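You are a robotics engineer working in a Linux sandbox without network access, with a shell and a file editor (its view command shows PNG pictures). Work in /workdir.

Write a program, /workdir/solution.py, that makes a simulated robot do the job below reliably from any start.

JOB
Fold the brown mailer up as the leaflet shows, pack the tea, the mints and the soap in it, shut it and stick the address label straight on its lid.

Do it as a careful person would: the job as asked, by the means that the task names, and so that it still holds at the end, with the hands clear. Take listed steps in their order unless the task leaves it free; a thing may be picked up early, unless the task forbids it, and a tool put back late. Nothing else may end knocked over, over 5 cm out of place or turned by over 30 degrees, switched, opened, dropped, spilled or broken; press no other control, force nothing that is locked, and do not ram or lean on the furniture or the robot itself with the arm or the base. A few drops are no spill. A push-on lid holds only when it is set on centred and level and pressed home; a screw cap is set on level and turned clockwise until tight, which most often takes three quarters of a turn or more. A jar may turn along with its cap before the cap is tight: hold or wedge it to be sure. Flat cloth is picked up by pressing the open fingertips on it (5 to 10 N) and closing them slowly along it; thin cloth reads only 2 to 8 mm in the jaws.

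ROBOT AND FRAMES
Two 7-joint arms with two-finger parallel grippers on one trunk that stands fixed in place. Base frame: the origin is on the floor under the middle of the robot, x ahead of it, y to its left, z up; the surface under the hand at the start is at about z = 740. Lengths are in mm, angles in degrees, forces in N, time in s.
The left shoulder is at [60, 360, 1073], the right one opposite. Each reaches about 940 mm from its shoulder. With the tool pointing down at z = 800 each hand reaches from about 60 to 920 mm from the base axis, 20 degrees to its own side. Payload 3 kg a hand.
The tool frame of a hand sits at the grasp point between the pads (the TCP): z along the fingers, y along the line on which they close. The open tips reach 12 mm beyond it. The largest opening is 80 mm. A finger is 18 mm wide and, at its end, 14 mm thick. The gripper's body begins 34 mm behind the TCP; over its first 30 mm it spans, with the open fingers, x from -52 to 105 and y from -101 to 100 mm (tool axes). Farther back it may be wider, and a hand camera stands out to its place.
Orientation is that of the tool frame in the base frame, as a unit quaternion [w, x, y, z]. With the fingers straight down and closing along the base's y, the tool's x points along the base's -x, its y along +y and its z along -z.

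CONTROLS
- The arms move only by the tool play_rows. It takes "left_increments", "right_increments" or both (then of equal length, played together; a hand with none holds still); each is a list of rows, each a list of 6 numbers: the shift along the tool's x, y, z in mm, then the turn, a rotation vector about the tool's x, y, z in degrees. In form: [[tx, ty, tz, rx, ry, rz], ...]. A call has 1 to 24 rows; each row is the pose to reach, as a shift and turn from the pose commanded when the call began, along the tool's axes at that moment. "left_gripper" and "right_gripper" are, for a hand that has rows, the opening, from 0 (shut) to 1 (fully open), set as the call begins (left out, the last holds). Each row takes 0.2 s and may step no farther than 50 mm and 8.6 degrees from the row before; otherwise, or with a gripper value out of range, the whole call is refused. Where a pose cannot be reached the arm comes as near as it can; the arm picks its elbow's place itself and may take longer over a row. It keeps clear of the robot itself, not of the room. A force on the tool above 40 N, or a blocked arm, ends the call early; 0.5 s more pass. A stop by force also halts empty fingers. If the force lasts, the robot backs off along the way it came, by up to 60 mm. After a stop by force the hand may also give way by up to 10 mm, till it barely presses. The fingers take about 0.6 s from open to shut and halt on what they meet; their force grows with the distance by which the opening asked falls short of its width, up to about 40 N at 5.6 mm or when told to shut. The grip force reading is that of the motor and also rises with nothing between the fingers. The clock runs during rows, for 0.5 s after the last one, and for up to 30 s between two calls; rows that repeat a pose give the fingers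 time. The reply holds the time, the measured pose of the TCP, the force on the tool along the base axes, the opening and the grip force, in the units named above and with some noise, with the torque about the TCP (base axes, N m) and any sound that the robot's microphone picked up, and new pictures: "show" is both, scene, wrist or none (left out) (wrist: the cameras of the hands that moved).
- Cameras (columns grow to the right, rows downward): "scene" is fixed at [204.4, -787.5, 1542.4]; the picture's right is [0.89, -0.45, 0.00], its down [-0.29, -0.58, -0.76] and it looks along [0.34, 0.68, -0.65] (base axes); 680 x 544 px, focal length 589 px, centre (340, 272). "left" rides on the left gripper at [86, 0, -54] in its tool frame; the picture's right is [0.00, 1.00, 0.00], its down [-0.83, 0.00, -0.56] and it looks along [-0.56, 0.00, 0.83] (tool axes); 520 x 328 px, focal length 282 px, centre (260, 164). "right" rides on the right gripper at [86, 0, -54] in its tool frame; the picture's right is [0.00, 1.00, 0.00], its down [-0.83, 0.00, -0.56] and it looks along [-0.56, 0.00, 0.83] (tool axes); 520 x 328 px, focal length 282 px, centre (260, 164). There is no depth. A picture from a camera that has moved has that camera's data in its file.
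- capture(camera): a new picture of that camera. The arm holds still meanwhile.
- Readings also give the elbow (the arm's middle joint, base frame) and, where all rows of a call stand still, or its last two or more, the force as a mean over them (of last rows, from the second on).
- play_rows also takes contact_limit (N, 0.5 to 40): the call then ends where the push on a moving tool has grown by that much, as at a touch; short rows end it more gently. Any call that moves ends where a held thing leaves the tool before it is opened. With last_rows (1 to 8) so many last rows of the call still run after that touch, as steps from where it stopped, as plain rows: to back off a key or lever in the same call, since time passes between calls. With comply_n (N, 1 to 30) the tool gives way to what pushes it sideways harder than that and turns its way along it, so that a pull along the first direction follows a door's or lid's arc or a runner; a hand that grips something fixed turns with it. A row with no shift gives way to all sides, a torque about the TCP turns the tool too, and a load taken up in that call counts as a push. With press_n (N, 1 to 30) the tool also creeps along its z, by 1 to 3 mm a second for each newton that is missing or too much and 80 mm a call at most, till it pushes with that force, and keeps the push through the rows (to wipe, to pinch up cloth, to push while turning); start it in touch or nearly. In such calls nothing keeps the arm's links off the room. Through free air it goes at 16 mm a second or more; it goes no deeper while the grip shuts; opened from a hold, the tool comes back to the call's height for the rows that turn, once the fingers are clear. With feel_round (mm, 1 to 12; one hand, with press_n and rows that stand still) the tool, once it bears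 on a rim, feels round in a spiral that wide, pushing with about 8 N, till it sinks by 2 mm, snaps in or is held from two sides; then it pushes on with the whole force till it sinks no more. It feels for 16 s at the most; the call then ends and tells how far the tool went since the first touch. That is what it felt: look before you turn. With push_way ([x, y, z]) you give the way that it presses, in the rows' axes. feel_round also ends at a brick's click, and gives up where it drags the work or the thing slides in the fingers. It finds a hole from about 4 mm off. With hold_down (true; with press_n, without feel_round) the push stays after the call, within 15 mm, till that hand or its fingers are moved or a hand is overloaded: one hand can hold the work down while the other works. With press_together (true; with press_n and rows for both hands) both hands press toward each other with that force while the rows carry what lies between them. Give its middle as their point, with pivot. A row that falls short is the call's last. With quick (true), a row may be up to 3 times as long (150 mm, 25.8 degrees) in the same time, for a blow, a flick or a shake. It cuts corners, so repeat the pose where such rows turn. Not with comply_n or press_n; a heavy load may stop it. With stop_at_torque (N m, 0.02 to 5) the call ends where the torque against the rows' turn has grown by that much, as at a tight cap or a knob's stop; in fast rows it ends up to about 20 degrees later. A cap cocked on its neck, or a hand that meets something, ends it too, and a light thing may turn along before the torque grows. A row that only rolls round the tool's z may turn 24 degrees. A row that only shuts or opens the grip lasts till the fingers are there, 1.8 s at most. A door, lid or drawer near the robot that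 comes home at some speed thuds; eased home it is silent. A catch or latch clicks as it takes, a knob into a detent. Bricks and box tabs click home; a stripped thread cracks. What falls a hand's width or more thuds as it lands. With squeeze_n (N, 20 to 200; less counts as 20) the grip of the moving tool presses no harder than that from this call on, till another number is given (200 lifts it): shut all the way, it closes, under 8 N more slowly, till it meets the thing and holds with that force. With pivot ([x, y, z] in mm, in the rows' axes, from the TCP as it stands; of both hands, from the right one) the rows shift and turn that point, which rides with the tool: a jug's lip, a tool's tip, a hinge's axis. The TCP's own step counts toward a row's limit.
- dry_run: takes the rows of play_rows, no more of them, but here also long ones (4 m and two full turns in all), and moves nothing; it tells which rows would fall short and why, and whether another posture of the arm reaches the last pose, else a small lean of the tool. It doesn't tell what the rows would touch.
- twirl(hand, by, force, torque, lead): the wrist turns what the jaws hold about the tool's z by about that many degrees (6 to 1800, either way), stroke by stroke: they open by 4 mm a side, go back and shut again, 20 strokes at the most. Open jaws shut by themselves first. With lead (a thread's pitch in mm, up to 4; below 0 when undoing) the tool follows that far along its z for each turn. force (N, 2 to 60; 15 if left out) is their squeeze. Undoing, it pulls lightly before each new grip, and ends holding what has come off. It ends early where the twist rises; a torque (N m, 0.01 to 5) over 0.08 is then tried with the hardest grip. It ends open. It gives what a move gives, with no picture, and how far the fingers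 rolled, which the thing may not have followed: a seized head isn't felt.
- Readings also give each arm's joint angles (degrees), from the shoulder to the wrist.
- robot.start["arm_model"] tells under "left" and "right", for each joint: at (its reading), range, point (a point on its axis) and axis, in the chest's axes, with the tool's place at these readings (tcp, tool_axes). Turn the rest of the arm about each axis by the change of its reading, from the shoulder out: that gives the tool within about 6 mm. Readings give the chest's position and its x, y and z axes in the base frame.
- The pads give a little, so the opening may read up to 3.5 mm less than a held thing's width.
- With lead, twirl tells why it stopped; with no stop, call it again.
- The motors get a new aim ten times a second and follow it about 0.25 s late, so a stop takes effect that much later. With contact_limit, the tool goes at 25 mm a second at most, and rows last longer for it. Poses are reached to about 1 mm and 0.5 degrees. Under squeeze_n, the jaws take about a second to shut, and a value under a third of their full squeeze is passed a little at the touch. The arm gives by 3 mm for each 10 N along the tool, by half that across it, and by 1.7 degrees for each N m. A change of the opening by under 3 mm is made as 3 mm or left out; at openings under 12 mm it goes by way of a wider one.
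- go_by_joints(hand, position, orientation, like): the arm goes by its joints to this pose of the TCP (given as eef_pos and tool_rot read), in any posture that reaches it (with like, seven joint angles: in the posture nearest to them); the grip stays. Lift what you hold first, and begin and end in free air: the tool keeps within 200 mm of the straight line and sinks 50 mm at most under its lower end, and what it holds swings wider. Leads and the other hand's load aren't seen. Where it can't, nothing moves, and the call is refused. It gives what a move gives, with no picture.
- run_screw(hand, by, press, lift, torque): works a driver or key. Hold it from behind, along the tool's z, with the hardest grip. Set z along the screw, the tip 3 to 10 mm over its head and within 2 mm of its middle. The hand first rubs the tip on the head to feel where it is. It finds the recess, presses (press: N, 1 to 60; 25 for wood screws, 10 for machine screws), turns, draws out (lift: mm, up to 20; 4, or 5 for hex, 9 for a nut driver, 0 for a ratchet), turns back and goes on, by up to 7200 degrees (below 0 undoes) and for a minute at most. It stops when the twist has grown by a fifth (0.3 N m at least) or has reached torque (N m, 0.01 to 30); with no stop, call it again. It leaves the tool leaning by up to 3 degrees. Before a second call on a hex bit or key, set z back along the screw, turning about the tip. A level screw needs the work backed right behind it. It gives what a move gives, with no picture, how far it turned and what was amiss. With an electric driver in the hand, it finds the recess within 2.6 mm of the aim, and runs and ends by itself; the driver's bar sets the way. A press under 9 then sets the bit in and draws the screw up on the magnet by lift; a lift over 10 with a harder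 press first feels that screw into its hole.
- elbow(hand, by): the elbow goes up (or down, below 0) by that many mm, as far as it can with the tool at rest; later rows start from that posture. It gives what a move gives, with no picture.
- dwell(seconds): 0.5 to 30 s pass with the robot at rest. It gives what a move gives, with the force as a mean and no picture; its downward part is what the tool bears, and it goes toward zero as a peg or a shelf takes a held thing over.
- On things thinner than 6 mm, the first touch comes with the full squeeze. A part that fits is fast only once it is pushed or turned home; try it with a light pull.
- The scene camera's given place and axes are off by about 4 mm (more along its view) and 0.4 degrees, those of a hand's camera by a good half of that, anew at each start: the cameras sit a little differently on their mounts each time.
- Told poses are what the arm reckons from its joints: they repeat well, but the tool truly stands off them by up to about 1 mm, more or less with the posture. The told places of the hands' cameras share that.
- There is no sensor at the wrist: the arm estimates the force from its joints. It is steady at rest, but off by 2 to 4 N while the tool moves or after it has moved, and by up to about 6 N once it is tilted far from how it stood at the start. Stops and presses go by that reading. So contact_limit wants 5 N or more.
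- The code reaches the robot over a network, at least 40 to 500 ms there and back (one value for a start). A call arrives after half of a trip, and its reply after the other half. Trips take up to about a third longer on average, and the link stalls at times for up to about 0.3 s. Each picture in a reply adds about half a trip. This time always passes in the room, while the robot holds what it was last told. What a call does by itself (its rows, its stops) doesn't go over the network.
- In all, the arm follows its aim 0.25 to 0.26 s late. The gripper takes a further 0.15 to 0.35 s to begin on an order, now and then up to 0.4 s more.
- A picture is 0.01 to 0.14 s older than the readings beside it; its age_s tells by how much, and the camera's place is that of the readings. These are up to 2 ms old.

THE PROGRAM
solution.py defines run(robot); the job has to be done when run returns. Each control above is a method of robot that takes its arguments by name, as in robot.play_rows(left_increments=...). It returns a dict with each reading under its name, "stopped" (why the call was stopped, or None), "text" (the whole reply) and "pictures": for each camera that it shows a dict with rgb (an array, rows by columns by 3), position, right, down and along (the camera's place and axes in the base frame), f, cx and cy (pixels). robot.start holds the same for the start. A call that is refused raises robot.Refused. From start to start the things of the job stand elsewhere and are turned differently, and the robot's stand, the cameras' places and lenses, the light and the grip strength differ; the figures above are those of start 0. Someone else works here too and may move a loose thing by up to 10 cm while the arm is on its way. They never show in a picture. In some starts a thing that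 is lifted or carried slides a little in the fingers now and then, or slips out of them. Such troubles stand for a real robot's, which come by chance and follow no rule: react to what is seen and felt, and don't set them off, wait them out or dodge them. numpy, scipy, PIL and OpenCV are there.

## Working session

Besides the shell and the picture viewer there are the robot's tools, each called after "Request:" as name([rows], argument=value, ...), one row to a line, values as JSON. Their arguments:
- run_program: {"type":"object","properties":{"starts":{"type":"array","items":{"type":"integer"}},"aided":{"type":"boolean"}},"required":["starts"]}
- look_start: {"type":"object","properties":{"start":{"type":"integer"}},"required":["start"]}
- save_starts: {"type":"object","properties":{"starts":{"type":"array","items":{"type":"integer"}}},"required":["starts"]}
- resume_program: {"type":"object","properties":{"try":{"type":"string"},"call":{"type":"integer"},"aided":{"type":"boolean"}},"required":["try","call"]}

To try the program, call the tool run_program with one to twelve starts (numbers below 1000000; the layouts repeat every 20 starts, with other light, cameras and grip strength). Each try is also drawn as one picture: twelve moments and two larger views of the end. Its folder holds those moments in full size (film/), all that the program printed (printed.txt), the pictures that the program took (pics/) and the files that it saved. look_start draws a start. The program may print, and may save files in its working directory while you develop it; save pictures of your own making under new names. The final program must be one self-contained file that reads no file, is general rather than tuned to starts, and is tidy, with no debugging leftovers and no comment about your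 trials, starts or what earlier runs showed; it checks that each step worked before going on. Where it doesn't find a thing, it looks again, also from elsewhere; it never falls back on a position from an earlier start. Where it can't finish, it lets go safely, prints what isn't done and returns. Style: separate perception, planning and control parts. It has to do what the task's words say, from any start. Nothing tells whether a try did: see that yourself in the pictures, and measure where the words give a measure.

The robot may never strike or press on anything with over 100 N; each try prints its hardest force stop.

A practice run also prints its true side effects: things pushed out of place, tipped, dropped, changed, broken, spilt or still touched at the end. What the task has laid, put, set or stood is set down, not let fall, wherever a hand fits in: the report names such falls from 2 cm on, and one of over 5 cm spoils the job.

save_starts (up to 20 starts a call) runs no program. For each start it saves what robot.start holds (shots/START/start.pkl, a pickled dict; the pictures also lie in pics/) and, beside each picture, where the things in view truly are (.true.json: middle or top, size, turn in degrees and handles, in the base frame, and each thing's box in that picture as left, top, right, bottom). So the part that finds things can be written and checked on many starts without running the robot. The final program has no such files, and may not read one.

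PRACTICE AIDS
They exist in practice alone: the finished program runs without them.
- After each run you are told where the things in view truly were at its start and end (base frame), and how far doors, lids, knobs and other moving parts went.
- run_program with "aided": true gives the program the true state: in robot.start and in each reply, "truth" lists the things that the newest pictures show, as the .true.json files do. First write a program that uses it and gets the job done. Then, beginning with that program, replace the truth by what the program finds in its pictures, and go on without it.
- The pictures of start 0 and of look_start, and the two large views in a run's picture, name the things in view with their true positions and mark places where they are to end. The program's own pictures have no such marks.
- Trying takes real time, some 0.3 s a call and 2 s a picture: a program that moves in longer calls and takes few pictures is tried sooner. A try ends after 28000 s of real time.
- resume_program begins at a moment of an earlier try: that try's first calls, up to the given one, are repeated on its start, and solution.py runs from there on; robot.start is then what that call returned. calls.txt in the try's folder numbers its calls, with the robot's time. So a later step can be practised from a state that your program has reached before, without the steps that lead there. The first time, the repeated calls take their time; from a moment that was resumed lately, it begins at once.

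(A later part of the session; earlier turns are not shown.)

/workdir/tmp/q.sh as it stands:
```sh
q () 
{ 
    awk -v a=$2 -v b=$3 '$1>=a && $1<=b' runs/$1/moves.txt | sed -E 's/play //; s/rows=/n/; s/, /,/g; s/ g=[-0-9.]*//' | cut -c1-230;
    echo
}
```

```bash
cd /workdir && cat src/20_things.py src/30_perception.py
```

```text
# ======================================================================================
# Models of the things
# ======================================================================================

# A flat slab; all but the first of a thing hang on a parent by a hinge (point, direction).
Part = namedtuple('Part', 'outline low high colour parent hinge', defaults=(None, None))

# The mailer's frame: origin under the middle of the base, x along it, y toward the lid.
CARD = 3.0
MID = CARD / 2
HALF_DEPTH = 61.5
WALL_HEIGHT = 65.1
LID_LENGTH = 119.5
SIDE_HINGE = 103.2
EAR_HINGE, EAR_LENGTH = 99.9, 57.6
WING_HINGE, WING_LENGTH = 92.0, 56.0
LID_HINGE = HALF_DEPTH + WALL_HEIGHT
TUCK_HINGE = LID_HINGE + LID_LENGTH
EARS = [('ear', side, end) for end in SIDES for side in SIDES]
FLAPS = EARS + [('wing', side) for side in SIDES]

ITEM_SIZES = {'tea': (72, 46, 21), 'mints': (62, 42, 18), 'soap': (70, 48, 21)}
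FEEDER_SIZE = (120, 118, 75)
LABEL_SIZE = (62, 85)
LABEL_AHEAD = 42.0
LEAFLET_HEIGHT, LEAFLET_SLOPE = 270, 0.34

CELL = 5.0
CELLS = np.stack(np.meshgrid(np.arange(0, 1250, CELL), np.arange(-900, 900, CELL), indexing='ij'), -1)


def rectangle(x0, x1, y0, y1):
    return np.array([(x0, y0), (x1, y0), (x1, y1), (x0, y1)], float)


def centred(size, y=0):
    return rectangle(-size[0] / 2, size[0] / 2, y - size[1] / 2, y + size[1] / 2)


def mailer_parts():
    def panel(outline, parent=None, hinge=None):
        return Part(np.array(outline, float), 0, CARD, 'card', parent, hinge)

    def both_halves(half):
        return half + [(-x, y) for x, y in reversed(half)]

    parts = {
        'base': panel(centred((2 * SIDE_HINGE, 2 * HALF_DEPTH))),
        'front': panel(both_halves([(5, -118), (10, -126.7), (100, -126.7), (100, -HALF_DEPTH)]),
                       'base', ((0, -HALF_DEPTH), (-1, 0))),
        'back': panel(rectangle(-100, 100, HALF_DEPTH, LID_HINGE), 'base', ((0, HALF_DEPTH), (1, 0))),
        'lid': panel(rectangle(-WING_HINGE, WING_HINGE, LID_HINGE, TUCK_HINGE), 'back', ((0, LID_HINGE), (1, 0))),
        'tuck': panel(both_halves([(87.3, TUCK_HINGE), (87.3, 285), (82, 298), (68, 304)]),
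                      'lid', ((0, TUCK_HINGE), (1, 0))),
    }
    ear = [(EAR_HINGE, 65), (154, 65), (157.5, 68.5), (157.5, 109), (133, 123), (EAR_HINGE, 125)]
    lining = [(238.3, 21), (241, 23), (241, 42), (238.3, 44), (238.3, 56.3), (175, 59)]
    wing = [(WING_HINGE, 129.5), (100, 129.5), (112, 135), (125, 146), (137, 161), (148, 179), (148, 220),
            (WING_HINGE, 239)]
    for side in SIDES:
        def flap(outline, parent, hinge_x):
            return panel(np.array(outline) * (side, 1), parent, ((side * hinge_x, 0), (0, -side)))

        parts['ear', side, -1] = flap(np.array(ear) * (1, -1), 'front', EAR_HINGE)
        parts['ear', side, 1] = flap(ear, 'back', EAR_HINGE)
        parts['wall', side] = flap(rectangle(SIDE_HINGE, 168.3, -63, 63), 'base', SIDE_HINGE)
        parts['rim', side] = flap(rectangle(168.3, 175, -59.3, 59.3), ('wall', side), 168.3)
        parts['lining', side] = flap(lining + [(x, -y) for x, y in reversed(lining)], ('rim', side), 175)
        parts['wing', side] = flap(wing, 'lid', WING_HINGE)
    return parts


class Thing:
    """Slabs that stand at a place on the table, with the angles of the hinges between them."""

    def __init__(self, parts, place=None):
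        self.parts, self.place = parts, place
        self.angles = {}
        self.lies_on = next(iter(parts))

    @property
    def frame(self):
        return frame_of(self.place)

    def like(self, place=None, angles=(), lies_on=None):
        other = copy.copy(self)
        other.place = self.place if place is None else np.array(place, float)
        other.angles = {**self.angles, **dict(angles)}
        other.lies_on = lies_on or self.lies_on
        return other

    def local_frames(self):
        frames = {}
        for name, part in self.parts.items():
            frames[name] = np.eye(4) if part.parent is None else frames[part.parent]
            if self.angles.get(name):
                point, direction = part.hinge
                frames[name] = frames[name] @ turned_about(vec(*point, MID), rot_vec(vec(*direction, 0) * self.angles[name]))
        level = np.linalg.inv(frames[self.lies_on])
        return {name: level @ frame for name, frame in frames.items()}

    def frames(self):
        frame = self.frame
        return {name: frame @ local for name, local in self.local_frames().items()}

    def outline_points(self, spacing=20):
        """Points along the edges of all slabs, in the thing's own frame."""
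        frames = self.local_frames()
        return np.vstack([moved(frames[name], lifted(along_outline(part.outline, spacing)[0], part.high))
                          for name, part in self.parts.items()])


class Mailer(Thing):
    def angle(self, hinge):
        return self.angles.get(hinge, 0)

    def stands(self, flap):
        return self.angle(flap) > 78

    def side_shape(self, side):
        """The angle of a side wall that is not locked, and of its lining from it."""
        angles = self.angle(('wall', side)), self.angle(('rim', side)) + self.angle(('lining', side))
        return tuple(min(angle, 90) * (angle > 8) for angle in angles)

    def locked(self, side):
        return all(self.angle(hinge) == angle for hinge, angle in side_locked(side).items())

    @property
    def wall_angles(self):
        return max(self.angle('back'), 0), max(self.angle('front'), 0)

    @property
    def boxed(self):
        return self.lies_on == 'base' and all(map(self.locked, SIDES))

    @property
    def shut(self):
        return bool(self.angle('lid') > 86)


def side_locked(side):
    return {('wall', side): 90, ('rim', side): 80, ('lining', side): 99.5}


def side_sprung(side):
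    """How a side wall comes back when it was rolled in but not locked."""
    return {('wall', side): 50, ('rim', side): 40, ('lining', side): 66}


def lifted(points, height):
    return np.c_[points, np.full(len(points), float(height))]


def along_outline(outline, spacing):
    """Points along a polygon, and its direction at each."""
    points, directions = [], []
    for a, b in zip(outline, np.roll(outline, -1, 0)):
        length = np.linalg.norm(b - a)
        count = max(1, round(length / spacing))
        points += [a + (b - a) * (i + 0.5) / count for i in range(count)]
        directions += [(b - a) / length] * count
    return np.array(points), np.array(directions)


def new_item(name, upright=2):
    """Its slab is the coloured part, within the pale rim. upright tells which of its three sizes is the height."""
    size = ITEM_SIZES[name]
    return Thing({name: Part(centred(np.delete(size, upright) - 2), 0, size[upright], name)})


def new_feeder():
    top = FEEDER_SIZE[2]
    return Thing({'feeder': Part(centred(FEEDER_SIZE), 0, top, 'dark'),
                  'label': Part(centred(LABEL_SIZE, -LABEL_AHEAD), top, top, 'white')})


def new_label(height):
    return Thing({'label': Part(centred(LABEL_SIZE), height, height, 'white')})


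class Room:
    """The table, and what stands on it beside the mailer. The two masks lie over CELLS."""

    def __init__(self, table, leaflet):
        def distances(mask):
            return cv2.distanceTransform(np.pad(mask, 1).astype(np.uint8), cv2.DIST_L2, 5)[1:-1, 1:-1] * CELL

        self.inland_map = distances(table) - distances(~table)
        self.leaflet_map = distances(~leaflet) - distances(leaflet)
        self.feeder, self.items = None, {}
        # Hands and postures from which a move has failed here.
        self.shunned = []

    @staticmethod
    def read(image, points):
        index = ((points[..., :2] - CELLS[0, 0]) / CELL + 0.5).astype(int).clip(0, np.array(image.shape) - 1)
        return image[index[..., 0], index[..., 1]]

    def inland(self, points):
        """How far the points are from the table's edge; below 0 beyond it."""
        return self.read(self.inland_map, points)

    def clearance(self, points, feeder=True):
        """Distance of the points from the leaflet, the feeder and the robot's stand."""
        height = points[..., 2] - TABLE
        under_slope = points - height[..., None] * vec(LEAFLET_SLOPE, 0, 0)
        distances = [np.maximum(self.read(self.leaflet_map, under_slope), height - LEAFLET_HEIGHT),
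                     np.maximum(np.hypot(points[..., 0] - 60, abs(points[..., 1]) - 360) - 85, height - 420),
                     np.maximum(points[..., 0] - 150, height - 10)]
        if feeder and self.feeder:
            distances.append(box_distance(points, self.feeder.place, FEEDER_SIZE))
            distances.append(box_distance(points, place_of(self.feeder.frame @ pose((0, -LABEL_AHEAD, 0))),
                                          (*LABEL_SIZE, FEEDER_SIZE[2])))
        return np.min(distances, 0)

    def items_near(self, points, radii=0):
        """For each item still on the table, its least distance from each set of points."""
        return {name: (box_distance(points, item.place, ITEM_SIZES[name]) - radii).min(-1)
                for name, item in self.items.items()}
# ======================================================================================
# Perception
# ======================================================================================

# Colours as (ln red/green, ln blue/green), counted from that of the table in the same picture.
TABLE_CHROMA = vec(-0.25, -0.09)
CHROMAS = {'table': (0, 0), 'card': (0.41, -0.13), 'grey': (0.22, 0.15), 'tea': (-0.42, -0.12),
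           'mints': (-0.28, 0.55), 'soap': (0.68, 0.32)}
# How far a camera may sit from its told place: shift, then turn, in its own axes.
MOUNT_SPREAD = vec(2.5, 2.5, 4, 0.25, 0.25, 0.25)
# The share of a hand camera's rows, from the top, that never shows its own fingers.
FINGER_FREE = 0.73
# Edges are measured in pixels as they would be from this distance, however near the camera is.
FIT_DISTANCE = 450

Fit = namedtuple('Fit', 'thing edges share doubt')


def filled(mask):
    """Each patch of the mask made convex, so that print leaves no holes in it."""
    solid = cv2.medianBlur(mask.astype(np.uint8), 3)
    outlines = cv2.findContours(cv2.morphologyEx(solid, cv2.MORPH_CLOSE, np.ones((5, 5))), cv2.RETR_EXTERNAL, cv2.CHAIN_APPROX_SIMPLE)[0]
    for outline in outlines:
        cv2.fillConvexPoly(solid, cv2.convexHull(outline), 1)
    return solid > 0


class View:
    """One picture, sorted into colours. mounts holds the corrections to the cameras' told places."""

    def __init__(self, camera, picture, mounts):
        self.camera, self.mounts = camera, mounts
        self.told = pose(picture['position'], np.array([picture[axis] for axis in ('right', 'down', 'along')]).T)
        self.focal, self.centre = picture['f'], vec(picture['cx'], picture['cy']) - 0.5
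        rgb = cv2.GaussianBlur(np.asarray(picture['rgb'], np.float32), (0, 0), 0.7) + 2
        self.shape = rgb.shape[:2]
        chroma = np.log(rgb[..., ::2] / rgb[..., 1:2])
        table, level = TABLE_CHROMA, 120
        for reach in (0.14, 0.1, 0.07):
            near = np.linalg.norm(chroma[::3, ::3] - table, axis=-1) < reach
            if near.mean() > 0.02:
                table, level = np.median(chroma[::3, ::3][near], 0), np.median(rgb[::3, ::3, 1][near])
        self.chroma, self.light = chroma - table.astype(np.float32), rgb[..., 1] / np.float32(level)
        nearest = np.argmin([((self.chroma - colour) ** 2).sum(-1) for colour in CHROMAS.values()], 0)
        self.colours = {name: (nearest == i) & (self.light > 0.15) for i, name in enumerate(CHROMAS)}
        grey = nearest == list(CHROMAS).index('grey')
        grey[int(FINGER_FREE * len(grey)):] = False
        self.colours.update(grey=grey & (self.light > 0.75), dark=grey & (self.light < 0.75), white=grey & (self.light > 1.05))
        for name in ITEM_SIZES:
            self.colours[name] = filled(self.colours[name])
            self.colours['table'] &= ~self.colours[name]

    def confine(self, room):
        """Drops the card's colour where it shows the floor or the leaflet's drawings."""
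        points = self.on_level(np.indices(self.shape)[::-1].reshape(2, -1).T, TABLE)
        self.colours['card'] &= ((room.inland(points) > 10) & (room.read(room.leaflet_map, points) > 0)).reshape(self.shape)
        return self

    def frame(self, mount=None):
        mount = self.mounts[self.camera] if mount is None else mount
        return self.told @ pose(mount[:3], rot_vec(mount[3:]))

    def project(self, points, mount=None):
        local = moved(np.linalg.inv(self.frame(mount)), points)
        return self.centre + self.focal * local[..., :2] / np.maximum(local[..., 2:], 1)

    def on_level(self, pixels, height):
        frame = self.frame()
        rays = lifted((pixels - self.centre) / self.focal, 1) @ frame[:3, :3].T
        return frame[:3, 3] + rays * (height - frame[2, 3]) / np.minimum(rays[:, 2:], -1e-3)

    def holds(self, pixels):
        return ((pixels >= 0) & (pixels <= (self.shape[1] - 1, self.shape[0] - 1))).all(-1)

    def read(self, image, pixels):
        """The image at the nearest pixels; 0 outside the picture."""
        inside = self.holds(pixels)
        index = np.where(inside[..., None], pixels + 0.5, 0).astype(int)
        return image[index[..., 1], index[..., 0]] * inside

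    def contrast(self, colour):
        """An image that is about 1 on the colour and 0 on what it is told from."""
        if colour == 'white':
            return self.light
        if colour in ITEM_SIZES:
            return self.colours[colour].astype(np.float32)
        way = np.array(CHROMAS[colour], np.float32)
        return self.chroma @ (way / (way @ way))

    def ground(self, colour):
        """Where the picture shows what a thing of this colour stands out from."""
        if colour == 'white':
            return self.colours['table'] | self.colours['card'] | self.colours['dark']
        return self.colours['table'] | (self.colours['card'] & (colour in ITEM_SIZES))

    def evidence(self, colour):
        return self.colours[colour].astype(np.int8) - self.ground(colour)

    def silhouette(self, thing, colour):
        mask = np.zeros(self.shape, np.uint8)
        for name, frame in thing.frames().items():
            part = thing.parts[name]
            if part.colour == colour:
                low, high = (self.project(moved(frame, lifted(part.outline, z))) for z in (part.low, part.high))
                walls = np.stack([low, np.roll(low, 1, 0), np.roll(high, 1, 0), high], 1)
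                for face in (low, high, *walls):
                    cv2.fillPoly(mask, [np.round(face.clip(-9999, 9999) * 16).astype(np.int32)], 1, shift=4)
        return mask


def best_place(thing, views, around, yaws):
    """Coarse search for the place at which the thing's slabs, with their middle near a point, fall on their own colours."""
    frames, spots = thing.local_frames(), {}
    spacing = math.sqrt(sum(cv2.contourArea(part.outline.astype(np.float32)) for part in thing.parts.values()) / 250)
    for name, part in thing.parts.items():
        axes = [np.arange(low + (high - low) % spacing / 2, high, spacing) for low, high in zip(part.outline.min(0), part.outline.max(0))]
        inner = [p for p in itertools.product(*axes) if cv2.pointPolygonTest(part.outline.astype(np.float32), p, False) > 0]
        heights = np.resize((part.high, part.low), len(inner))
        spots.setdefault(part.colour, []).extend(moved(frames[name], np.c_[np.reshape(inner, (-1, 2)), heights]))
    middle = np.vstack(list(spots.values())).mean(0) * (1, 1, 0)
    evidence = [(view, spots[colour] - middle, view.evidence(colour)) for view in views for colour in spots]
    steps = np.linspace(-1, 1, 9)
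    centre, reach, turn = around[:2], 3.5 * spacing, yaws[1] - yaws[0]
    for _ in range(3):
        shifts = lifted(centre + reach * np.array(list(itertools.product(steps, steps))), TABLE)
        scores = np.array([sum(view.read(image, view.project(shifts[:, None] + points @ rot_z(yaw).T)).sum(1)
                               for view, points, image in evidence) for yaw in yaws])
        row, column = np.unravel_index(scores.argmax(), scores.shape)
        centre, yaw = shifts[column, :2], yaws[row]
        reach, yaws, turn = reach / 2.5, yaw + turn * steps, turn / 2.5
    return vec(*centre - (rot_z(yaw) @ middle)[:2], wrapped(yaw))


def best_angle(thing, views, hinge):
    """The hinge's angle at which the mailer's silhouette explains the pictures best; in doubt, the one it has."""
    evidence = [view.evidence('card') for view in views]

    def score(angle):
        guess = thing.like(angles={hinge: angle})
        return (sum(int(image[view.silhouette(guess, 'card') > 0].sum()) for view, image in zip(views, evidence))
                - abs(angle - thing.angles.get(hinge, 0)) / 2)
    coarse = max(range(-6, 91, 12), key=score)
    return float(max(range(coarse - 9, coarse + 10, 3), key=score))


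def match_edges(thing, view, colour, reach):
    """Where the picture shows the silhouette's edges: (part, its points, normals, pixels found) for each part."""
    mask, contrast = view.silhouette(thing, colour), view.contrast(colour)
    offsets = np.arange(-reach - 2.5, reach + 2.6, 0.5)
    matches = []
    for name, frame in thing.frames().items():
        part = thing.parts[name]
        if part.colour != colour:
            continue
        flat, direction = along_outline(part.outline, 4)
        low, high = (view.project(moved(frame, lifted(flat, z))) for z in (part.low, part.high))
        tangent = view.project(moved(frame, lifted(flat + direction, part.high))) - high
        zoom = max(1, FIT_DISTANCE / np.linalg.norm(moved(frame, (*flat.mean(0), part.high)) - view.told[:3, 3]))
        normal = zoom * tangent[:, ::-1] * (1, -1) / (np.linalg.norm(tangent, axis=1, keepdims=True) + 1e-9)
        for way in (normal, -normal):
            upper = ((high - low) * way).sum(1) >= 0
            pixel = np.where(upper[:, None], high, low)
            line = pixel[:, None] + offsets[:, None] * way[:, None]
            free = view.holds(line).all(1) & (view.read(mask, pixel + 2 * way) + view.read(mask, pixel + 4 * way) == 0)
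            free &= view.read(mask, pixel - 3 * way) > 0
            if not free.any():
                continue
            line = line[free].astype(np.float32)
            profile = cv2.remap(contrast, line[..., 0], line[..., 1], cv2.INTER_LINEAR)
            own, ground = view.read(view.colours[colour], line), view.read(view.ground(colour), line)
            drop = np.where(own[:, :-10] & ground[:, 10:], profile[:, 3:-7] - profile[:, 7:-3], 0)
            around = drop.argmax(1)[:, None] + np.arange(11)
            window = np.take_along_axis(profile, around, 1)
            inner, outer = window[:, :2].mean(1, keepdims=True), window[:, -2:].mean(1, keepdims=True)
            cover = ((window - outer) / np.maximum(inner - outer, 0.1)).clip(0, 1).sum(1)
            offset = offsets[around[:, 0]] + 0.5 * (cover - 0.5)
            clear = drop.max(1) > 0.2
            wrong = ~clear & (own.all(1) | ground.all(1))
            points = np.c_[flat, np.where(upper, part.high, part.low)][free]
            found = pixel[free] + np.where(clear, offset, np.nan)[:, None] * way[free]
            matches.append((name, points[clear | wrong], way[free][clear | wrong] / zoom ** 2, found[clear | wrong]))
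    return matches


def fit_edges(thing, views, colour, hinges=(), calibrate=False, leeway=50):
    """Refines the thing's place and named hinges, and the cameras' mounts if asked, by its edges.

    leeway is how far it is likely to have moved. edges counts the points of its edges in plain sight, share is the
    part of them that lie where the result has them, and doubt is how far the thing could be off, in mm.
    """
    mounts = views[0].mounts
    cameras = sorted({view.camera for view in views}) if calibrate else []
    own = 3 + len(hinges)
    values = np.r_[thing.place, [thing.angles.get(name, 0) for name in hinges], *[mounts[c] for c in cameras]]
    expected = np.r_[values[:own], np.zeros(6 * len(cameras))]
    spread = np.r_[leeway, leeway, 0.6 * leeway, [15] * len(hinges), np.tile(MOUNT_SPREAD, len(cameras))]

    def guess(values):
        return thing.like(values[:3], zip(hinges, values[3:own]))

    def misses(values, matches):
        frames, tried = guess(values).frames(), dict(zip(cameras, values[own:].reshape(-1, 6)))
        return np.concatenate([[]] + [((view.project(moved(frames[name], points), tried.get(view.camera)) - found) * way).sum(1)
                                      for view, (name, points, way, found) in matches])

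    for reach, tolerance in ((9, 5), (6, 2.5), (3, 1.2), (2, 0.8), (2, 0.8)):
        matches = [(view, match) for view in views for match in match_edges(guess(values), view, colour, reach)]
        miss = misses(values, matches)
        seen = ~np.isnan(miss)
        slopes = np.array([misses(values + step, matches) - miss for step in 0.01 * np.eye(len(values))]).T[seen] / 0.01
        change = np.zeros(len(values))
        for _ in range(4):
            weight = 0.25 / (1 + ((miss[seen] + slopes @ change) / tolerance) ** 2) ** 2
            information = slopes.T * weight @ slopes + np.diag(spread ** -2.0)
            change = -np.linalg.solve(information, slopes.T * weight @ miss[seen] + (values - expected) / spread ** 2)
        values = values + change
        mounts.update(zip(cameras, values[own:].reshape(-1, 6)))
    size = np.ptp(thing.outline_points()[:, :2], axis=0).max() / 2
    doubt = np.sqrt(np.diag(np.linalg.inv(information))[:3]) * (1, 1, math.radians(size))
    return Fit(guess(values), len(miss), np.sum(abs(miss) < 1.5) / max(len(miss), 20), doubt.max())


def from_above_map(views, images, height):
    """The sum of the views' images, laid over CELLS on a level above the table."""
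    points = lifted(CELLS.reshape(-1, 2), TABLE + height)
    return sum(view.read(image, view.project(points)).astype(int) for view, image in zip(views, images)).reshape(CELLS.shape[:2])


def patches(mask, least_area):
    """The cells of each solid patch in a mask over CELLS, the largest first."""
    mask = cv2.morphologyEx(mask.astype(np.uint8), cv2.MORPH_CLOSE, np.ones((3, 3)))
    count, labels, stats, _ = cv2.connectedComponentsWithStats(cv2.morphologyEx(mask, cv2.MORPH_OPEN, np.ones((3, 3))))
    areas = stats[:, cv2.CC_STAT_AREA] * CELL ** 2
    return [labels == i for i in sorted(range(1, count), key=lambda i: -areas[i]) if areas[i] > least_area]


def hull_of(masks):
    hull = np.zeros(CELLS.shape[:2], np.uint8)
    if masks:
        cv2.fillConvexPoly(hull, cv2.convexHull(np.argwhere(np.any(masks, 0))[:, ::-1].astype(np.int32)), 1)
    return hull > 0


def read_room(views):
    """The table is what shows its colour; the leaflet is the largest pale patch that hides it from every view."""
    bare, pale = (from_above_map(views, [view.colours[colour] for view in views], 0) > 0 for colour in ('table', 'grey'))
    table = hull_of(patches(bare, 10000))
    return Room(table, hull_of(patches(pale & table & ~bare, 10000)[:1]))


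def trusted(fit):
    return fit is not None and fit.share > 0.6 and fit.doubt < 2


def search(thing, views, colour, room, yaws=np.arange(-180, 180, 10)):
    """Looks for the thing all over the table; gives the best fit, or None."""
    frames = thing.local_frames()
    height = np.mean([moved(frames[name], (*part.outline.mean(0), part.high))[2]
                      for name, part in thing.parts.items() if part.colour == colour])
    votes = from_above_map(views, [view.evidence(colour) for view in views], height)
    fits = [fit_edges(thing.like(best_place(thing, views, CELLS[patch].mean(0), yaws)), views, colour)
            for patch in patches((votes > 0) & (room.inland_map > -30) & (room.leaflet_map > 20), 800)[:2]]
    return max(fits, key=lambda fit: fit.share, default=None)


def refound(thing, views, colour, room):
    """The thing where it was, else wherever it now is; None if the views don't show it."""
    fit = fit_edges(thing, views, colour) if thing.place is not None else None
    fit = fit if trusted(fit) else search(thing, views, colour, room)
    return fit.thing if trusted(fit) else None


def read_item(name, views, room):
    """The best fit of an item that may also stand on an edge, or None."""
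    flat, *standing = [search(new_item(name, upright), views, name, room) for upright in (2, 1, 0)]
    return max(filter(None, [flat, *standing]), key=lambda fit: fit.share + 0.1 * (fit is flat), default=None)


def read_hinges(mailer, views, hinges):
    for _ in range(2):
        for hinge in hinges:
            mailer = mailer.like(angles={hinge: best_angle(mailer, views, hinge)})
        mailer = fit_edges(mailer, views, 'card').thing
    return fit_edges(mailer, views, 'card', hinges)


def read_mailer(shapes, views, room, hinges):
    """The mailer in whichever of the shapes fits best, with the named hinges measured; None if none fits."""
    fits = [read_hinges(shape, views, hinges) for shape in shapes]
    if max(fit.share for fit in fits) < 0.85:
        found = [search(shape, views, 'card', room, shape.place[2] + np.arange(-60, 61, 10)) for shape in shapes]
        fits += [read_hinges(fit.thing, views, hinges) for fit in found if fit]
    best = max(fits, key=lambda fit: fit.share)
    return best.thing if trusted(best) else None


def lies_inside(name, mailer, views):
    """Whether the item's colour shows on a level within the open box."""
    points = moved(mailer.frame, lifted(np.mgrid[-92:93:4, -56:57:4].reshape(2, -1).T, CARD + ITEM_SIZES[name][2]))
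    return max(view.read(view.colours[name], view.project(points)).sum() for view in views) * 16 > 600


def label_shows(label, views):
    """Whether one of the views shows the label where it is thought to be."""
    part = label.parts['label']
    points = moved(label.frame, lifted(part.outline.mean(0) + np.mgrid[-26:27:4, -36:37:4].reshape(2, -1).T, part.high))
    return max(view.read(view.colours['white'], view.project(points)).mean() for view in views) > 0.4


class Eyes:
    def __init__(self, robot):
        self.robot = robot
        self.mounts = {hand: np.zeros(6) for hand in HANDS}

    def view(self, hand):
        return View(hand, self.robot.capture(camera=hand)['pictures'][hand], self.mounts)
```

```bash
cd /workdir && . tmp/q.sh; q 082_start42 305 324; ./sec 082_start55 'raise' 170 | head -50
```

```text
305 r n2 p=[428.9,188.4,887.1] F=[-0.8,0.4,1.9] w=79.6 oF=[-1.2,-0.5,-1.4] q=[58,30,1,106,-30,40,93] | 
306 r n5 p=[429.2,188.5,880.8] F=[0.5,0.7,2.8] w=79.6 oF=[-1.0,-0.3,-1.4] q=[58,31,1,106,-31,40,93] | 
307 r n6 p=[430.3,188.6,879.5] F=[0.5,-4.1,22.7] w=80.0 oF=[-1.2,-0.4,-1.5] q=[58,31,1,106,-31,40,93] | bw=89.9 fw=91.2
308 go_b l n0 p=[443.4,484.5,938.0] F=[-0.4,0.4,0.5] w=80.0 oF=[0.6,-4.0,21.8] q=[-50,-14,34,154,12,38,-38] | 
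309 l n3 p=[444.3,483.9,849.0] F=[-0.2,0.3,0.7] w=53.0 oF=[-0.2,-5.7,22.0] q=[-53,4,34,156,-6,21,-25] | 
310 l n24 p=[574.6,348.3,826.1] F=[-1.4,-2.0,3.3] w=53.0 oF=[0.6,-4.9,21.9] q=[-10,62,22,69,-20,120,4] | liw=5.0 lwt=5.6 low=88.3
311 l n18 p=[488.0,306.8,807.6] F=[-0.3,-2.9,-0.4] w=53.0 oF=[-0.9,-5.1,22.5] q=[-14,51,26,96,-16,106,11] | liw=30.6 lwt=99.0 low=90.0 lfe=89.9
312 l n1 p=[487.9,306.8,807.7] F=[-0.6,-3.0,-0.5] w=53.0 oF=[-0.7,-5.3,22.7] q=[-14,51,26,96,-16,106,11] | 
313 l n4 p=[488.1,307.8,807.2] F=[-0.2,0.3,0.9] w=33.5 oF=[-0.5,-5.5,22.8] q=[-15,51,26,96,-16,105,11] | lbe=90.4 liw=40.7 low=90.4 lfe=90.3
314 l n2 p=[487.3,310.9,807.2] F=[-2.5,-4.5,-0.2] w=33.5 oF=[0.3,-4.7,22.3] q=[-14,51,26,96,-19,106,9] | liw=48.2
315 l n1 p=[487.1,312.6,807.0] F=[-2.2,-4.2,0.5] w=33.5 oF=[0.5,-5.1,22.7] q=[-14,51,26,96,-19,106,9] | lbe=89.9 liw=50.5 lfe=90.0
316 l n4 p=[487.8,314.2,807.1] F=[-1.1,0.7,-0.3] w=22.2 oF=[0.0,-5.0,22.7] q=[-14,51,26,96,-19,106,9] | liw=60.7 lwt=98.7
317 l n2 p=[488.0,314.7,807.2] F=[-2.6,-5.5,0.6] w=22.2 oF=[0.1,-3.4,21.9] q=[-13,51,26,96,-20,106,8] | liw=61.6 lwt=98.2
318 l n4 p=[489.5,316.5,807.2] F=[0.0,-1.4,0.4] w=17.6 oF=[-0.7,-1.5,21.1] q=[-14,51,26,96,-19,106,9] | lbe=93.8 liw=82.4 lwt=82.9 lfe=93.8
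319 l n3 p=[490.7,321.2,807.6] F=[-3.0,-1.5,1.1] w=9.4 oF=[-0.7,0.3,2.9] q=[-14,51,26,95,-18,106,9] | mailer@420,235,803,-103 lbe=89.7 liw=105.3 lwt=74.9 low=90.1 lfe=89.7
320 l n3 p=[491.2,321.2,807.5] F=[-3.8,-2.2,0.5] w=21.4 oF=[0.2,0.1,2.3] q=[-14,51,25,95,-18,106,9] | liw=99.3 lwt=79.9 low=89.7
321 l n4 p=[544.4,308.4,831.5] F=[-3.7,-1.9,1.2] w=21.4 oF=[0.2,0.5,0.6] q=[-10,56,24,79,-18,116,8] | liw=99.0 lwt=80.3
322 l n7 p=[543.6,308.1,969.3] F=[-2.8,-1.7,1.9] w=21.4 oF=[0.3,1.0,0.6] q=[-12,44,28,80,-14,127,7] | fw=90.9
323 r n3 p=[428.9,189.6,880.3] F=[0.2,1.0,0.7] w=79.6 oF=[-3.0,-1.4,2.2] q=[58,31,1,106,-31,40,94] | 
324 r n4 p=[409.4,194.1,936.4] F=[0.4,0.8,-0.5] w=79.6 oF=[-2.9,-1.3,2.0] q=[59,25,3,107,-28,46,92] | 

--- 082_start55
== raise_walls #168 t=367
 slide #168 left merit 25 [540.6 99.9 169.7] -> [560. 40. 170.]
 #179 look [560.8 39.3 170.1] base err [ 0.8 -0.7 -0.5] yaw 0.1 
 plan 1 rlrl [560.8 39.3 170.1] merit 15
 #195 square 1.00 0.5 82.4 [559. 28.6 170.6] back err [-0.7 -1.1 0.5] yaw 0.6 fw=86/83.6 bw=82/82.1
 #199 square 0.98 0.6 87.0 [559.2 27.3 170.3] back err [-0.6 -1.1 -0.1] yaw 0.3 fw=86/83.9 bw=87/87.4
 #202 square 0.96 0.5 87.8 [559.1 27.2 170.3] back err [-0.9 -1.1 -0. ] yaw 0.3 fw=87/85.5 bw=88/88.2
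 #212 square 0.99 0.7 85.8 [559.8 27.7 170.2] back err [ 0.1 -1.4 -0.2] yaw 0.2 fw=92/91.9 bw=86/85.9 row=1/1.0
 #215 square 1.00 0.7 88.2 [559.8 27.7 170.2] back err [-0.4 -1.1 -0. ] yaw 0.2 fw=89/89.3 bw=88/88.5 row=1/1.0
 #231 stopped in row 2 (right hand):  40 N 
PRINT raise the walls: stopped in row 2 (right hand):  40 N 
 #243 look [562.2 19.1 170.5] back err [-0.8 -0.9 -0.4] yaw 0.5 fw=85/83.5 bw=84/? row=92/? rwt=62/79.6 riw=6/?
== raise_walls #243 t=529
 #259 look [562.2 18.9 170.5] back err [-0.8 -1.1 -0.4] yaw 0.5 rwt=62/79.6
 slide #259 right merit 25 [562.2 18.9 170.5] -> [ 320. 40. -110.]
 #261 stopped in row 3 (right hand):  48 N 
PRINT raise the walls: stopped in row 3 (right hand):  48 N 
 #267 look [567.5 27.6 168.8] back err [-1.1 -1.1 -0.4] yaw 0.8 rwt=62/80.0
== raise_walls #267 t=602
 slide #267 right merit 25 [567.5 27.6 168.8] -> [ 320. 40. -110.]
 #269 stopped in row 3 (right hand):  49 N 
PRINT raise the walls: stopped in row 3 (right hand):  49 N 
 #275 look [569.5 39.8 168.9] back err [-1. -0.9 -0.4] yaw 0.9 
== raise_walls #275 t=643
 slide #275 right merit 25 [569.5 39.8 168.9] -> [ 320. 40. -110.]
 #277 heard: click, click / stopped in row 3 (right hand):  48 N 
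PRINT raise the walls: stopped in row 3 (right hand):  48 N 
 #283 look [574. 57.2 169.8] back err [ 0.3 5.3 -0.4] yaw 0.8 fw=85/90.6
== raise_walls #283 t=684
 slide #283 right merit 25 [574. 57.2 169.8] -> [ 320. 120. -120.]
 #285 stopped in row 3 (right hand):  49 N 
PRINT raise the walls: stopped in row 3 (right hand):  49 N 
 #291 look [573.7 59.1 170.1] back err [ 0.3 6.2 -0.4] yaw 0.1 fw=85/90.5
PRINT not done: raise the walls
PRINT not done: lock the second side wall
PRINT not done: fold 2 of the wings
PRINT not done: set the box upright
PRINT not done: pack the tea, mints, soap
PRINT not done: shut the lid
PRINT not done: take the label
PRINT not done: lay the label on the lid
PRINT not done: press the label on
END #291 t=726
 brown mailer [564.0, -1.0, 803.0] 170.0 90 [742.0, 864.0]
 inside 170.0
 tuck flap [526.0, -211.0, 742.0] -0.0
 address label [482.0, -384.0, 815.0] -110.0 0 [814.0, 816.0]
 tea [568.0, 600.0, 750.0] -171.0 0 [740.0, 761.0]
 mints [410.0, 459.0, 749.0] 76.0 0 [740.0, 758.0]
```

```bash
cd /workdir && cat src/50_moves.py; . tmp/q.sh; q 082_start55 216 236
```

```text
# ======================================================================================
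# Planning: the hands' paths
#
# They are given in the frame of the thing that is worked on, for the mailer's side at +x and
# its end at +y; a Leg mirrors them to the others.
# ======================================================================================

TIP, FINGER_HALF, FINGER_THICK = 12.2, 8.8, 14.2
DOWN = np.diag([-1.0, 1, -1])
MAILER = Mailer(mailer_parts())
SQUARE = 88.0
SPRUNG_BACK = {'back': 47, 'front': 52}
EAR_SPOT = vec(EAR_HINGE + 46, -HALF_DEPTH - 43, MID)
EAR_PAD = vec(0, 0, 3.6)
SIDE_LEAN, SIDE_OPENING = 66, 53
ROOF_OPENING, STRADDLE = 44, 56
LID_TOP = 66.5
LABEL_PLACE = pose((19, 0, 0))
LABEL_LEAN, PICK_LEANS = 55, (45, 35, 55)
# Turned about its pads, the hand has the same hold on the label but comes from aside.
SWIVEL = turned_about(vec(0, 0, 7), rot_y(45))
# Where the things go in the box: x, the hand's roll, the height of its fingertips.
SLOTS = {'tea': (-49, -12, 17), 'mints': (52, 12, 14), 'soap': (2.5, 0, 26)}
ITEM_LEAN, ITEM_DEPTH, ITEM_CARRY, ITEM_HOVER = 12, 13, 40, 110
# The turns of a hand that takes an item across its width, as it goes in the box, or by its ends.
ACROSS, BY_ENDS = (0, 180), (90, 270)


def facing(direction, lean=0):
    """Fingers down with the camera toward the direction; a lean swings the fingertips that way."""
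    return rot_z(direction + 180) @ rot_y(lean) @ DOWN


def hand_at(point, axes, spot=(0, 0, TIP)):
    """The pose that brings a spot of the hand to the point."""
    return pose(point - axes @ spot, axes)


def pressing(point, direction, lean):
    """The lowest edge of the leaning fingertips on the point."""
    return hand_at(point, facing(direction, lean), (-math.copysign(FINGER_HALF, lean), 0, TIP))


def from_above(hand_pose, height):
    return [raised(hand_pose, height), hand_pose]


def on_its_back(back, front):
    return MAILER.like(angles={**dict.fromkeys(EARS, 90), 'back': back, 'front': front}, lies_on='back').local_frames()


# ---- Ears and wings: the outer pad of the open hand takes the flap over to lie flat, and it springs back to upright.

def at_flap(hinge, y, angle, radius, roll, lift=0):
    c, s = cos_sin(angle)
    point = (hinge + radius * c + MID * s, y, radius * s + MID - MID * c + lift)
    return hand_at(point, rot_y(roll) @ facing(90), (0, 40, TIP))


def at_ear(angle, beyond, roll=2.5, lift=0):
    return at_flap(EAR_HINGE, 92, angle, EAR_LENGTH + beyond, roll, lift)


def at_wing(angle, beyond, roll, lift=0):
    return at_flap(WING_HINGE, 195, angle, WING_LENGTH + beyond, roll, lift)


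def ear_lift(beyond, lift):
    """The pad, pressed against the flat ear's edge, takes it up by friction."""
    return [at_ear(angle, beyond, np.interp(angle, (10, 45), (2.5, 30)), lift)
            for angle in (0, 1, 2, 4, 6, 8, *range(10, 56, 3))]


def flap_over(at, last_roll, last_lift):
    """The finger goes under a flap that stands a little up, takes it over, and lets it come back."""
    over = [at(angle, *from_table([(8, -5, 25, 0), (30, -8, 35, 0), (50, -10, 35, 0), (110, -10, last_roll, 0),
                                   (150, -10 + last_lift, last_roll, 0),
                                   (176, -10 + 1.7 * last_lift, last_roll, last_lift)], angle))
            for angle in (11, 16, 22, *range(30, 159, 8), 164, 168, 170, 172, 173.5, 175)]
    return [at(7.5, 1, 25), at(7.5, -4, 25)] + over + [at(angle, -10, last_roll) for angle in range(164, 69, -12)]


BASE_HOLD = pressing((-52, -3, CARD), -90, -25)
EAR_START = at_ear(0, 6)
EAR_RELEASE = [at_ear(55, 9, 30), at_ear(40, 9, 30), at_ear(25, 9, 28), at_ear(8, 9, 25)]
EAR_OVER = flap_over(at_ear, 3, 0)
WING_START = at_wing(7.5, 12, 25)
WING_LIFT = [at_wing(7.5, -4, 25)] + [at_wing(angle, *from_table([(8, -5, 30, 8), (25, -7, 30, 26), (45, -10, 30, 26)], angle))
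                                      for angle in range(8, 61, 6)]
WING_RELEASE = [at_wing(56, 14, 30, 26), at_wing(35, 14, 30, 20), at_wing(8, 14, 25)]
WING_OVER = flap_over(at_wing, 18, 3)
RIDGE_HOLD = pressing((-40, HALF_DEPTH + 12, 126.3), -90, -20)
RIDGE_TILT = [turned_about(vec(0, 60, 0), rot_x(angle)) @ RIDGE_HOLD for angle in range(10)]


# ---- Front and back wall: a hand on a front ear swings the base up till the mailer lies on its back.

def ear_pinch(back, front, lean, spot=EAR_SPOT):
    return hand_at(moved(on_its_back(back, front)['ear', 1, -1], spot), facing(-90, lean), EAR_PAD)


def swing(folds, least=(0, 0)):
    """The pinching hand by the sum of the two walls' angles, with walls that already stand at the least angles."""
    table = [(0, 0, 0, 24), (25, 25, 0, 22), (50, 50, 0, 4), (80, 75, 5, -9), (96, 80, 16, -12), (140, 85, 55, 30),
             (2 * SQUARE, SQUARE, SQUARE, 65)]
    walls = [np.maximum(from_table(table, fold)[:2], least) for fold in folds]
    return [ear_pinch(back, front, from_table(table, back + front)[2]) for back, front in walls]


def swing_held(least):
    return swing([0, *range(1, 16, 2), *range(18, 51, 4), *range(54, 97, 3)], least)


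def swing_free(least):
    return [raised(hand_pose, -4) for hand_pose in swing(range(100, 177, 4), least)]


def swing_leave(pinch):
    return [backed(pinch, 60), pose((70, 60, 110)) @ pinch]


BACK_HOLD = pressing((-30, 105, CARD), -90, 46)
BACK_LEAVE = [pose(shift) @ BACK_HOLD for shift in ((0, 10, 15), (0, 50, 50), (-60, 80, 100))]


def roof_hold(back=SQUARE):
    """One fingertip by the front wall's crease and one far out on it, so that the hand's tilt sets the wall's."""
    middle = moved(on_its_back(back, min(2 * SQUARE - back, 92))['front'], (-25, -HALF_DEPTH - 4 - ROOF_OPENING / 2, 0))
    return hand_at(middle, rot_x(180 - 2 * SQUARE) @ facing(180, -20), (FINGER_HALF, 0, TIP))


# ---- Side walls: the inner finger swings the wall round and rolls its lining in; then the jaws squeeze both.

def at_side(out, along, height, lean):
    return hand_at((SIDE_HINGE + out, HALF_DEPTH + along, height), facing(-90, lean),
                   (0, (SIDE_OPENING + FINGER_THICK) / 2, TIP))


def side_fold(wall=0, bend=0):
    """For a side wall that stands at this angle, with its lining bent from it by that one."""
    def swinging(angle, height=96, lean=0, radius=51, gap=0):
        (c, s), (c2, s2) = cos_sin(angle), cos_sin(angle + bend)
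        off = MID + FINGER_HALF * abs(c2) + FINGER_THICK / 2 * abs(s2) + gap
        along = 65 * s + radius * s2 - off * c2 - height * cos_sin(SQUARE)[0]
        return at_side(65 * c + radius * c2 + off * s2, along, height, lean)

    def rolling(angle):
        c, s = cos_sin(angle)
        radius, off = 52 - angle / 18, MID + FINGER_THICK / 2 * c + 3.7 * s
        return at_side(off * c - (radius + 2) * s, 63 + (5 + off) * s + radius * c, 62, SIDE_LEAN)

    # While the hand leans over, only the finger's slim end may overlap the lining's corner.
    upright = ((84, 99, 10, 53), (86, 103, 30, 56), (88, 103, 50, 56), (89, 97, SIDE_LEAN, 55), (90, 80, SIDE_LEAN, 54),
               (90, 62, SIDE_LEAN, 52))
    return ([swinging(wall, gap=13)] + [swinging(angle) for angle in range(0, 81, 8) if angle >= wall]
            + [swinging(*row) for row in upright] + [rolling(angle) for angle in range(0, 91, 9) if angle >= bend]
            + [at_side(-49, along, 62, SIDE_LEAN) for along in (66, 60, 54, 48, 42, 39)])


def over_side(opening, twist=0, along=39, height=62):
    """The jaws on both sides of a side wall, the outer pad on it."""
    out = MID + 17 * max(0, cos_sin(twist)[1])
    return hand_at((SIDE_HINGE + out, HALF_DEPTH + along, height), rot_z(twist) @ facing(-90, SIDE_LEAN),
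                   (0, -opening / 2, TIP))


def flat_width(twist):
    """What the twisted jaws read once the lining lies flat."""
    return 9.3 + 0.33 * max(abs(twist) - 4, 0)


def twisted(twist):
    return over_side(flat_width(twist) + 1, twist)


SIDE_SQUEEZE = [(33, over_side(34)), (23, over_side(24, 4))]
TWISTS = (-12, 20)
SIDE_LEAVE = [over_side(24), backed(over_side(24), 45), raised(backed(over_side(24), 55), 70)]
WALL_PINCH = over_side(9.7, along=48, height=95)
BACK_CREASE = vec(0, HALF_DEPTH, MID)
UPRIGHT_SHIFT = 110
UPRIGHTING = [raised(WALL_PINCH, 15)] + [
    pose((0, UPRIGHT_SHIFT * angle / 90, lift)) @ turned_about(BACK_CREASE, rot_x(angle)) @ WALL_PINCH
    for angle, lift in [(angle, 25) for angle in range(10, 91, 10)] + [(90, 6)]]
UPRIGHT_PINCH = turned_about(BACK_CREASE, rot_x(90)) @ WALL_PINCH


# ---- Sliding the mailer: (hand's pose, opening) for the ways to hold it; with no opening the hand presses on it.

def holds(mailer):
    frames = mailer.local_frames()
    locked = [side for side in SIDES if mailer.locked(side)]
    if mailer.shut:
        return [(pressing((0, 0, LID_TOP), direction, -25), None) for direction in (0, 90, 180, 270)]
    if locked and mailer.lies_on == 'base':
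        return [(hand_at((side * 100, -38, 50), facing(-90, -20)), 36) for side in locked]
    if locked:
        return [(hand_at((side * 96, 94, 105), facing(direction)), 80) for side in locked for direction in (0, 180)]
    pinches = [(hand_at(moved(frames[ear], EAR_SPOT * (ear[1], -ear[2], 1)), facing(direction), EAR_PAD), 50)
               for ear in EARS if mailer.stands(ear) and frames[ear][1, 1] > 0.98 for direction in (90, -90)]
    return pinches or [(pressing((0, 90, CARD), direction, -25), None) for direction in (0, 90, 180, 270)]


# ---- Packing.

def item_grasp(name):
    return hand_at((0, 0, ITEM_SIZES[name][2] - ITEM_DEPTH), facing(180, -ITEM_LEAN))


def item_carry(name, shift):
    grasp = item_grasp(name)
    return [grasp, raised(grasp, ITEM_CARRY), raised(shift @ grasp, ITEM_CARRY), raised(shift @ grasp, 15), shift @ grasp]


def toppling(height):
    """The shut fingers push an item that stands on an edge over."""
    return [hand_at((0, y, z), facing(180)) for y, z in ((-40, 130), (-40, height - 10), (8, height - 10), (0, 130))]


def item_span(name, turn):
    """What the jaws read on an item and how far they are opened for it, with the hand at this turn."""
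    span = ITEM_SIZES[name][turn in ACROSS]
    return span, min(span + 22, 80)


def item_way_in(name):
    x, roll, height = SLOTS[name]
    release = hand_at((x, -8, height), rot_y(-roll) @ facing(-90, -ITEM_LEAN))
    return [pose((0, -50, 170)) @ release, backed(release, 70), backed(release, 30), release]


# ---- Shutting: a pinch on the tuck bends it and the lid; then the open hand straddles both and leads the tuck in.

def on_tuck(lid, tuck, radius, off=0):
    """A point of the tuck, with the lid bent forward from upright and the tuck from the lid."""
    (c, s), (c2, s2) = cos_sin(lid), cos_sin(lid + tuck)
    return vec(0, HALF_DEPTH - LID_LENGTH * s - radius * s2 + off * c2, MID + WALL_HEIGHT + LID_LENGTH * c + radius * c2 + off * s2)


def on_lid(lid, radius, off):
    c, s = cos_sin(lid)
    return vec(0, HALF_DEPTH - radius * s + off * c, MID + WALL_HEIGHT + radius * c + off * s)


def tuck_pinch(lid, tuck, sink):
    return pose(on_tuck(lid, tuck, 50) - (0, 0, sink), rot_x(lid + tuck) @ facing(0))


def straddling(lid, tuck):
    """The front pad on the tuck, the rear finger just over the lid."""
    point = on_tuck(lid, tuck, 41, MID)
    under = 4 - (point - on_lid(lid, 0, 0)) @ vec(0, *cos_sin(lid))
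    tilt = max(lid - 90 + math.degrees(math.asin(min(under / STRADDLE, 1))), 0)
    return hand_at(point, rot_x(tilt) @ facing(0), (0, STRADDLE / 2, TIP))


def lid_press(lid, radius, tilt, sink):
    return hand_at(on_lid(lid, radius, MID - sink), rot_x(tilt) @ facing(0), (0, -STRADDLE / 2, TIP))


BACKSTOP = hand_at((0, 63, 60), facing(-90, 72), (FINGER_HALF, 0, TIP))
BACKSTOP_WAY = [pose((0, 40, 120)) @ BACKSTOP, pose((0, 15, 0)) @ BACKSTOP, BACKSTOP]
TUCK_BEND = ([tuck_pinch(min(6, tuck / 5), tuck, min(3, tuck / 3)) for tuck in range(0, 93, 4)]
             + [tuck_pinch(lid, np.interp(lid, (6, 16, 50), (88, 72, 38)), 3) for lid in range(6, 51, 2)]
             + [tuck_pinch(lid, *from_table([(22, 46, 0), (46, 42, 3)], lid)) for lid in range(46, 21, -4)])
TUCK_IN = [straddling(*row) for row in ((22, 43), (26, 55), (31, 67), (37, 79), (43, 90), (50, 100), (56, 108),
                                        (60, 112), (63, 112), (66, 111))]
LID_DOWN = [lid_press(*row) for row in ((67, 70, 26, 2), (69, 73, 16, 3), (71, 76, 0, 4), (75, 78, -5, 5),
                                        (80, 79, -5, 5), (85, 80, -5, 5), (90, 80, -5, 5))]


# ---- The label: it hangs from its near end, is laid far end first, and is pressed on along its length.

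def label_hold(x, y, height, lean=LABEL_LEAN):
    return hand_at((x, y, height), rot_x(lean) @ facing(180))


def label_pick(lean):
    """In the feeder's frame, as the next. The lower finger scoops the free end up till it points along the jaws."""
    c, s = cos_sin(98 - lean)
    return [label_hold(0, y - LABEL_AHEAD, height, lean)
            for y, height in ((-35, 150), (-54, 110), (-54, 78), (-27, 78), (-17 - 14 * c, FEEDER_SIZE[2] + 14 * s))]


def label_peel(lean):
    return [label_hold(0, y - LABEL_AHEAD, height, lean) for y, height in ((-20, 105), (-10, 125), (-10, 200))]


def label_press(y):
    """From the spot under the middle of the label's place, as the rest."""
    return pressing((0, y, LID_TOP), 90, -20)


LABEL_LAYING = [label_hold(0, -14, 220), label_hold(0, -14, 125)] + [
    label_hold(0, LABEL_SIZE[1] / 2 - math.sqrt((73.2 + over / 30) ** 2 - over ** 2), LID_TOP + over)
    for over in (49, 44, 38, 32, 26, 20)]
LABEL_LEAVE = [pose(shift) @ LABEL_LAYING[-1] for shift in ((0, -25, 0), (0, -70, 90))]
LABEL_PRESS_WAY = [pose((0, 40, 140)) @ label_press(20), label_press(20)]
216 l n3 p=[305.2,35.9,849.0] F=[-0.6,-1.0,1.8] w=52.8 oF=[-6.8,1.2,23.9] q=[-34,29,78,151,-54,35,-9] | 
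217 l n24 p=[385.0,-134.0,825.8] F=[-1.8,-0.9,1.4] w=52.8 oF=[-6.0,1.0,23.2] q=[53,72,31,53,-55,125,-21] | row=87.2 rwt=5.5 riw=5.0
218 l n18 p=[455.4,-67.5,807.2] F=[0.3,-2.4,-1.8] w=53.3 oF=[-6.5,2.0,24.7] q=[41,67,31,67,-59,117,-21] | bw=88.2 row=88.4 rwt=98.4 riw=29.0 rfe=89.4
219 l n1 p=[455.4,-67.3,807.3] F=[0.6,-2.1,-1.3] w=53.0 oF=[-6.5,1.9,25.0] q=[41,67,31,67,-59,117,-21] | 
220 l n4 p=[454.5,-67.8,807.8] F=[-2.9,-1.3,-0.4] w=33.8 oF=[-6.0,1.9,24.6] q=[41,67,31,67,-59,117,-21] | row=90.4 rwt=99.5 riw=36.9 rfe=90.0
221 l n2 p=[452.0,-65.4,807.8] F=[4.4,-1.7,0.1] w=33.6 oF=[-6.5,1.7,25.1] q=[42,68,31,64,-56,119,-19] | riw=44.9
222 l n4 p=[450.1,-65.7,807.9] F=[-0.9,-0.4,-0.2] w=24.0 oF=[-4.0,1.9,23.7] q=[42,68,31,65,-56,119,-19] | riw=55.7 fw=89.6
223 l n2 p=[448.6,-65.0,807.7] F=[4.6,-1.7,2.2] w=21.6 oF=[-4.4,1.6,24.0] q=[42,68,31,64,-55,119,-18] | row=90.0 rwt=98.7 riw=61.2 rfe=89.6
224 l n4 p=[448.3,-65.1,807.8] F=[3.5,-2.7,2.3] w=19.9 oF=[-4.1,2.0,23.9] q=[42,68,31,64,-55,119,-19] | row=90.4 rwt=92.2 riw=69.5 rfe=90.0
225 l n3 p=[446.3,-65.4,807.9] F=[6.7,-3.2,1.4] w=16.8 oF=[-4.3,2.4,23.9] q=[41,66,31,68,-57,117,-19] | row=89.5 rwt=84.7 l=0.2 riw=81.2 rfe=89.5
226 l n3 p=[445.1,-65.7,807.7] F=[2.6,-3.4,1.5] w=14.4 oF=[-4.1,2.1,23.8] q=[41,65,31,70,-58,116,-20] | rwt=79.4 riw=89.4
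227 l n3 p=[443.7,-65.9,807.8] F=[0.2,1.8,2.8] w=11.8 oF=[-4.4,1.2,23.8] q=[41,64,31,73,-59,115,-20] | rwt=73.3 riw=99.4
228 l n3 p=[442.9,-65.9,807.7] F=[2.7,1.1,2.2] w=10.8 oF=[-4.3,1.7,23.8] q=[41,63,31,75,-60,114,-21] | rwt=70.3 riw=105.2
229 l n3 p=[443.1,-66.1,807.8] F=[-1.8,-0.8,1.8] w=10.3 oF=[-3.8,2.1,23.2] q=[41,64,31,72,-59,115,-20] | 
230 l n2 p=[443.3,-66.3,807.8] F=[-1.3,-0.2,1.3] w=9.6 oF=[-3.9,2.4,23.3] q=[42,66,31,69,-57,116,-20] | row=90.4 rwt=68.7 riw=109.9 rfe=90.0
231 l n2 p=[443.0,-66.4,807.7] F=[-2.1,1.7,1.8] w=9.4 oF=[0.2,1.8,3.5] q=[42,66,30,68,-56,117,-19] | bw=88.5 rwt=76.6 riw=103.6 fw=88.4
232 l n3 p=[443.4,-66.4,807.6] F=[-1.9,1.3,0.3] w=21.4 oF=[-0.2,1.1,4.0] q=[42,66,30,68,-56,117,-19] | row=89.7 rwt=78.1 riw=101.2 rfe=89.6
233 l n3 p=[436.5,-120.0,832.2] F=[-2.2,1.9,0.3] w=21.4 oF=[0.6,1.7,3.8] q=[52,74,28,46,-57,125,-28] | rwt=78.6 riw=100.7
234 l n7 p=[436.3,-120.1,969.5] F=[-1.6,1.2,-1.5] w=21.4 oF=[0.4,1.2,3.9] q=[51,61,28,51,-56,132,-33] | rwt=79.0 riw=100.2
235 r n3 p=[567.4,-58.2,881.7] F=[0.0,1.2,3.8] w=55.9 oF=[-1.6,1.2,-1.6] q=[16,31,14,103,3,64,37] | bw=88.9 rwt=79.5 l=0.6 riw=99.8
236 r n3 p=[587.9,-59.6,937.5] F=[0.8,-0.2,0.3] w=55.9 oF=[-1.5,1.3,-1.5] q=[15,29,14,97,3,72,37] | mailer@554,-34,803,170 bw=83.4 fw=83.5
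```

```bash
cd /workdir && grep -n "#319\|#231 " runs/082_start42/log.txt runs/082_start55/log.txt | cut -c1-600; sed -n '318,321p' runs/082_start42/calls.txt | cut -c1-500
```

```text
runs/082_start42/log.txt:48:   #319 play_rows stopped in row 3 (right hand): the force on the tool passed its limit at 40 N (the readings are from after the stop); the commanded pose is now the me
runs/082_start55/log.txt:29:   #231 play_rows stopped in row 2 (right hand): the force on the tool passed its limit at 40 N (the readings are from after the stop); the commanded pose is now the me
318 737.8 s play_rows
319 739.7 s play_rows
320 741.3 s play_rows
321 742.9 s play_rows
```

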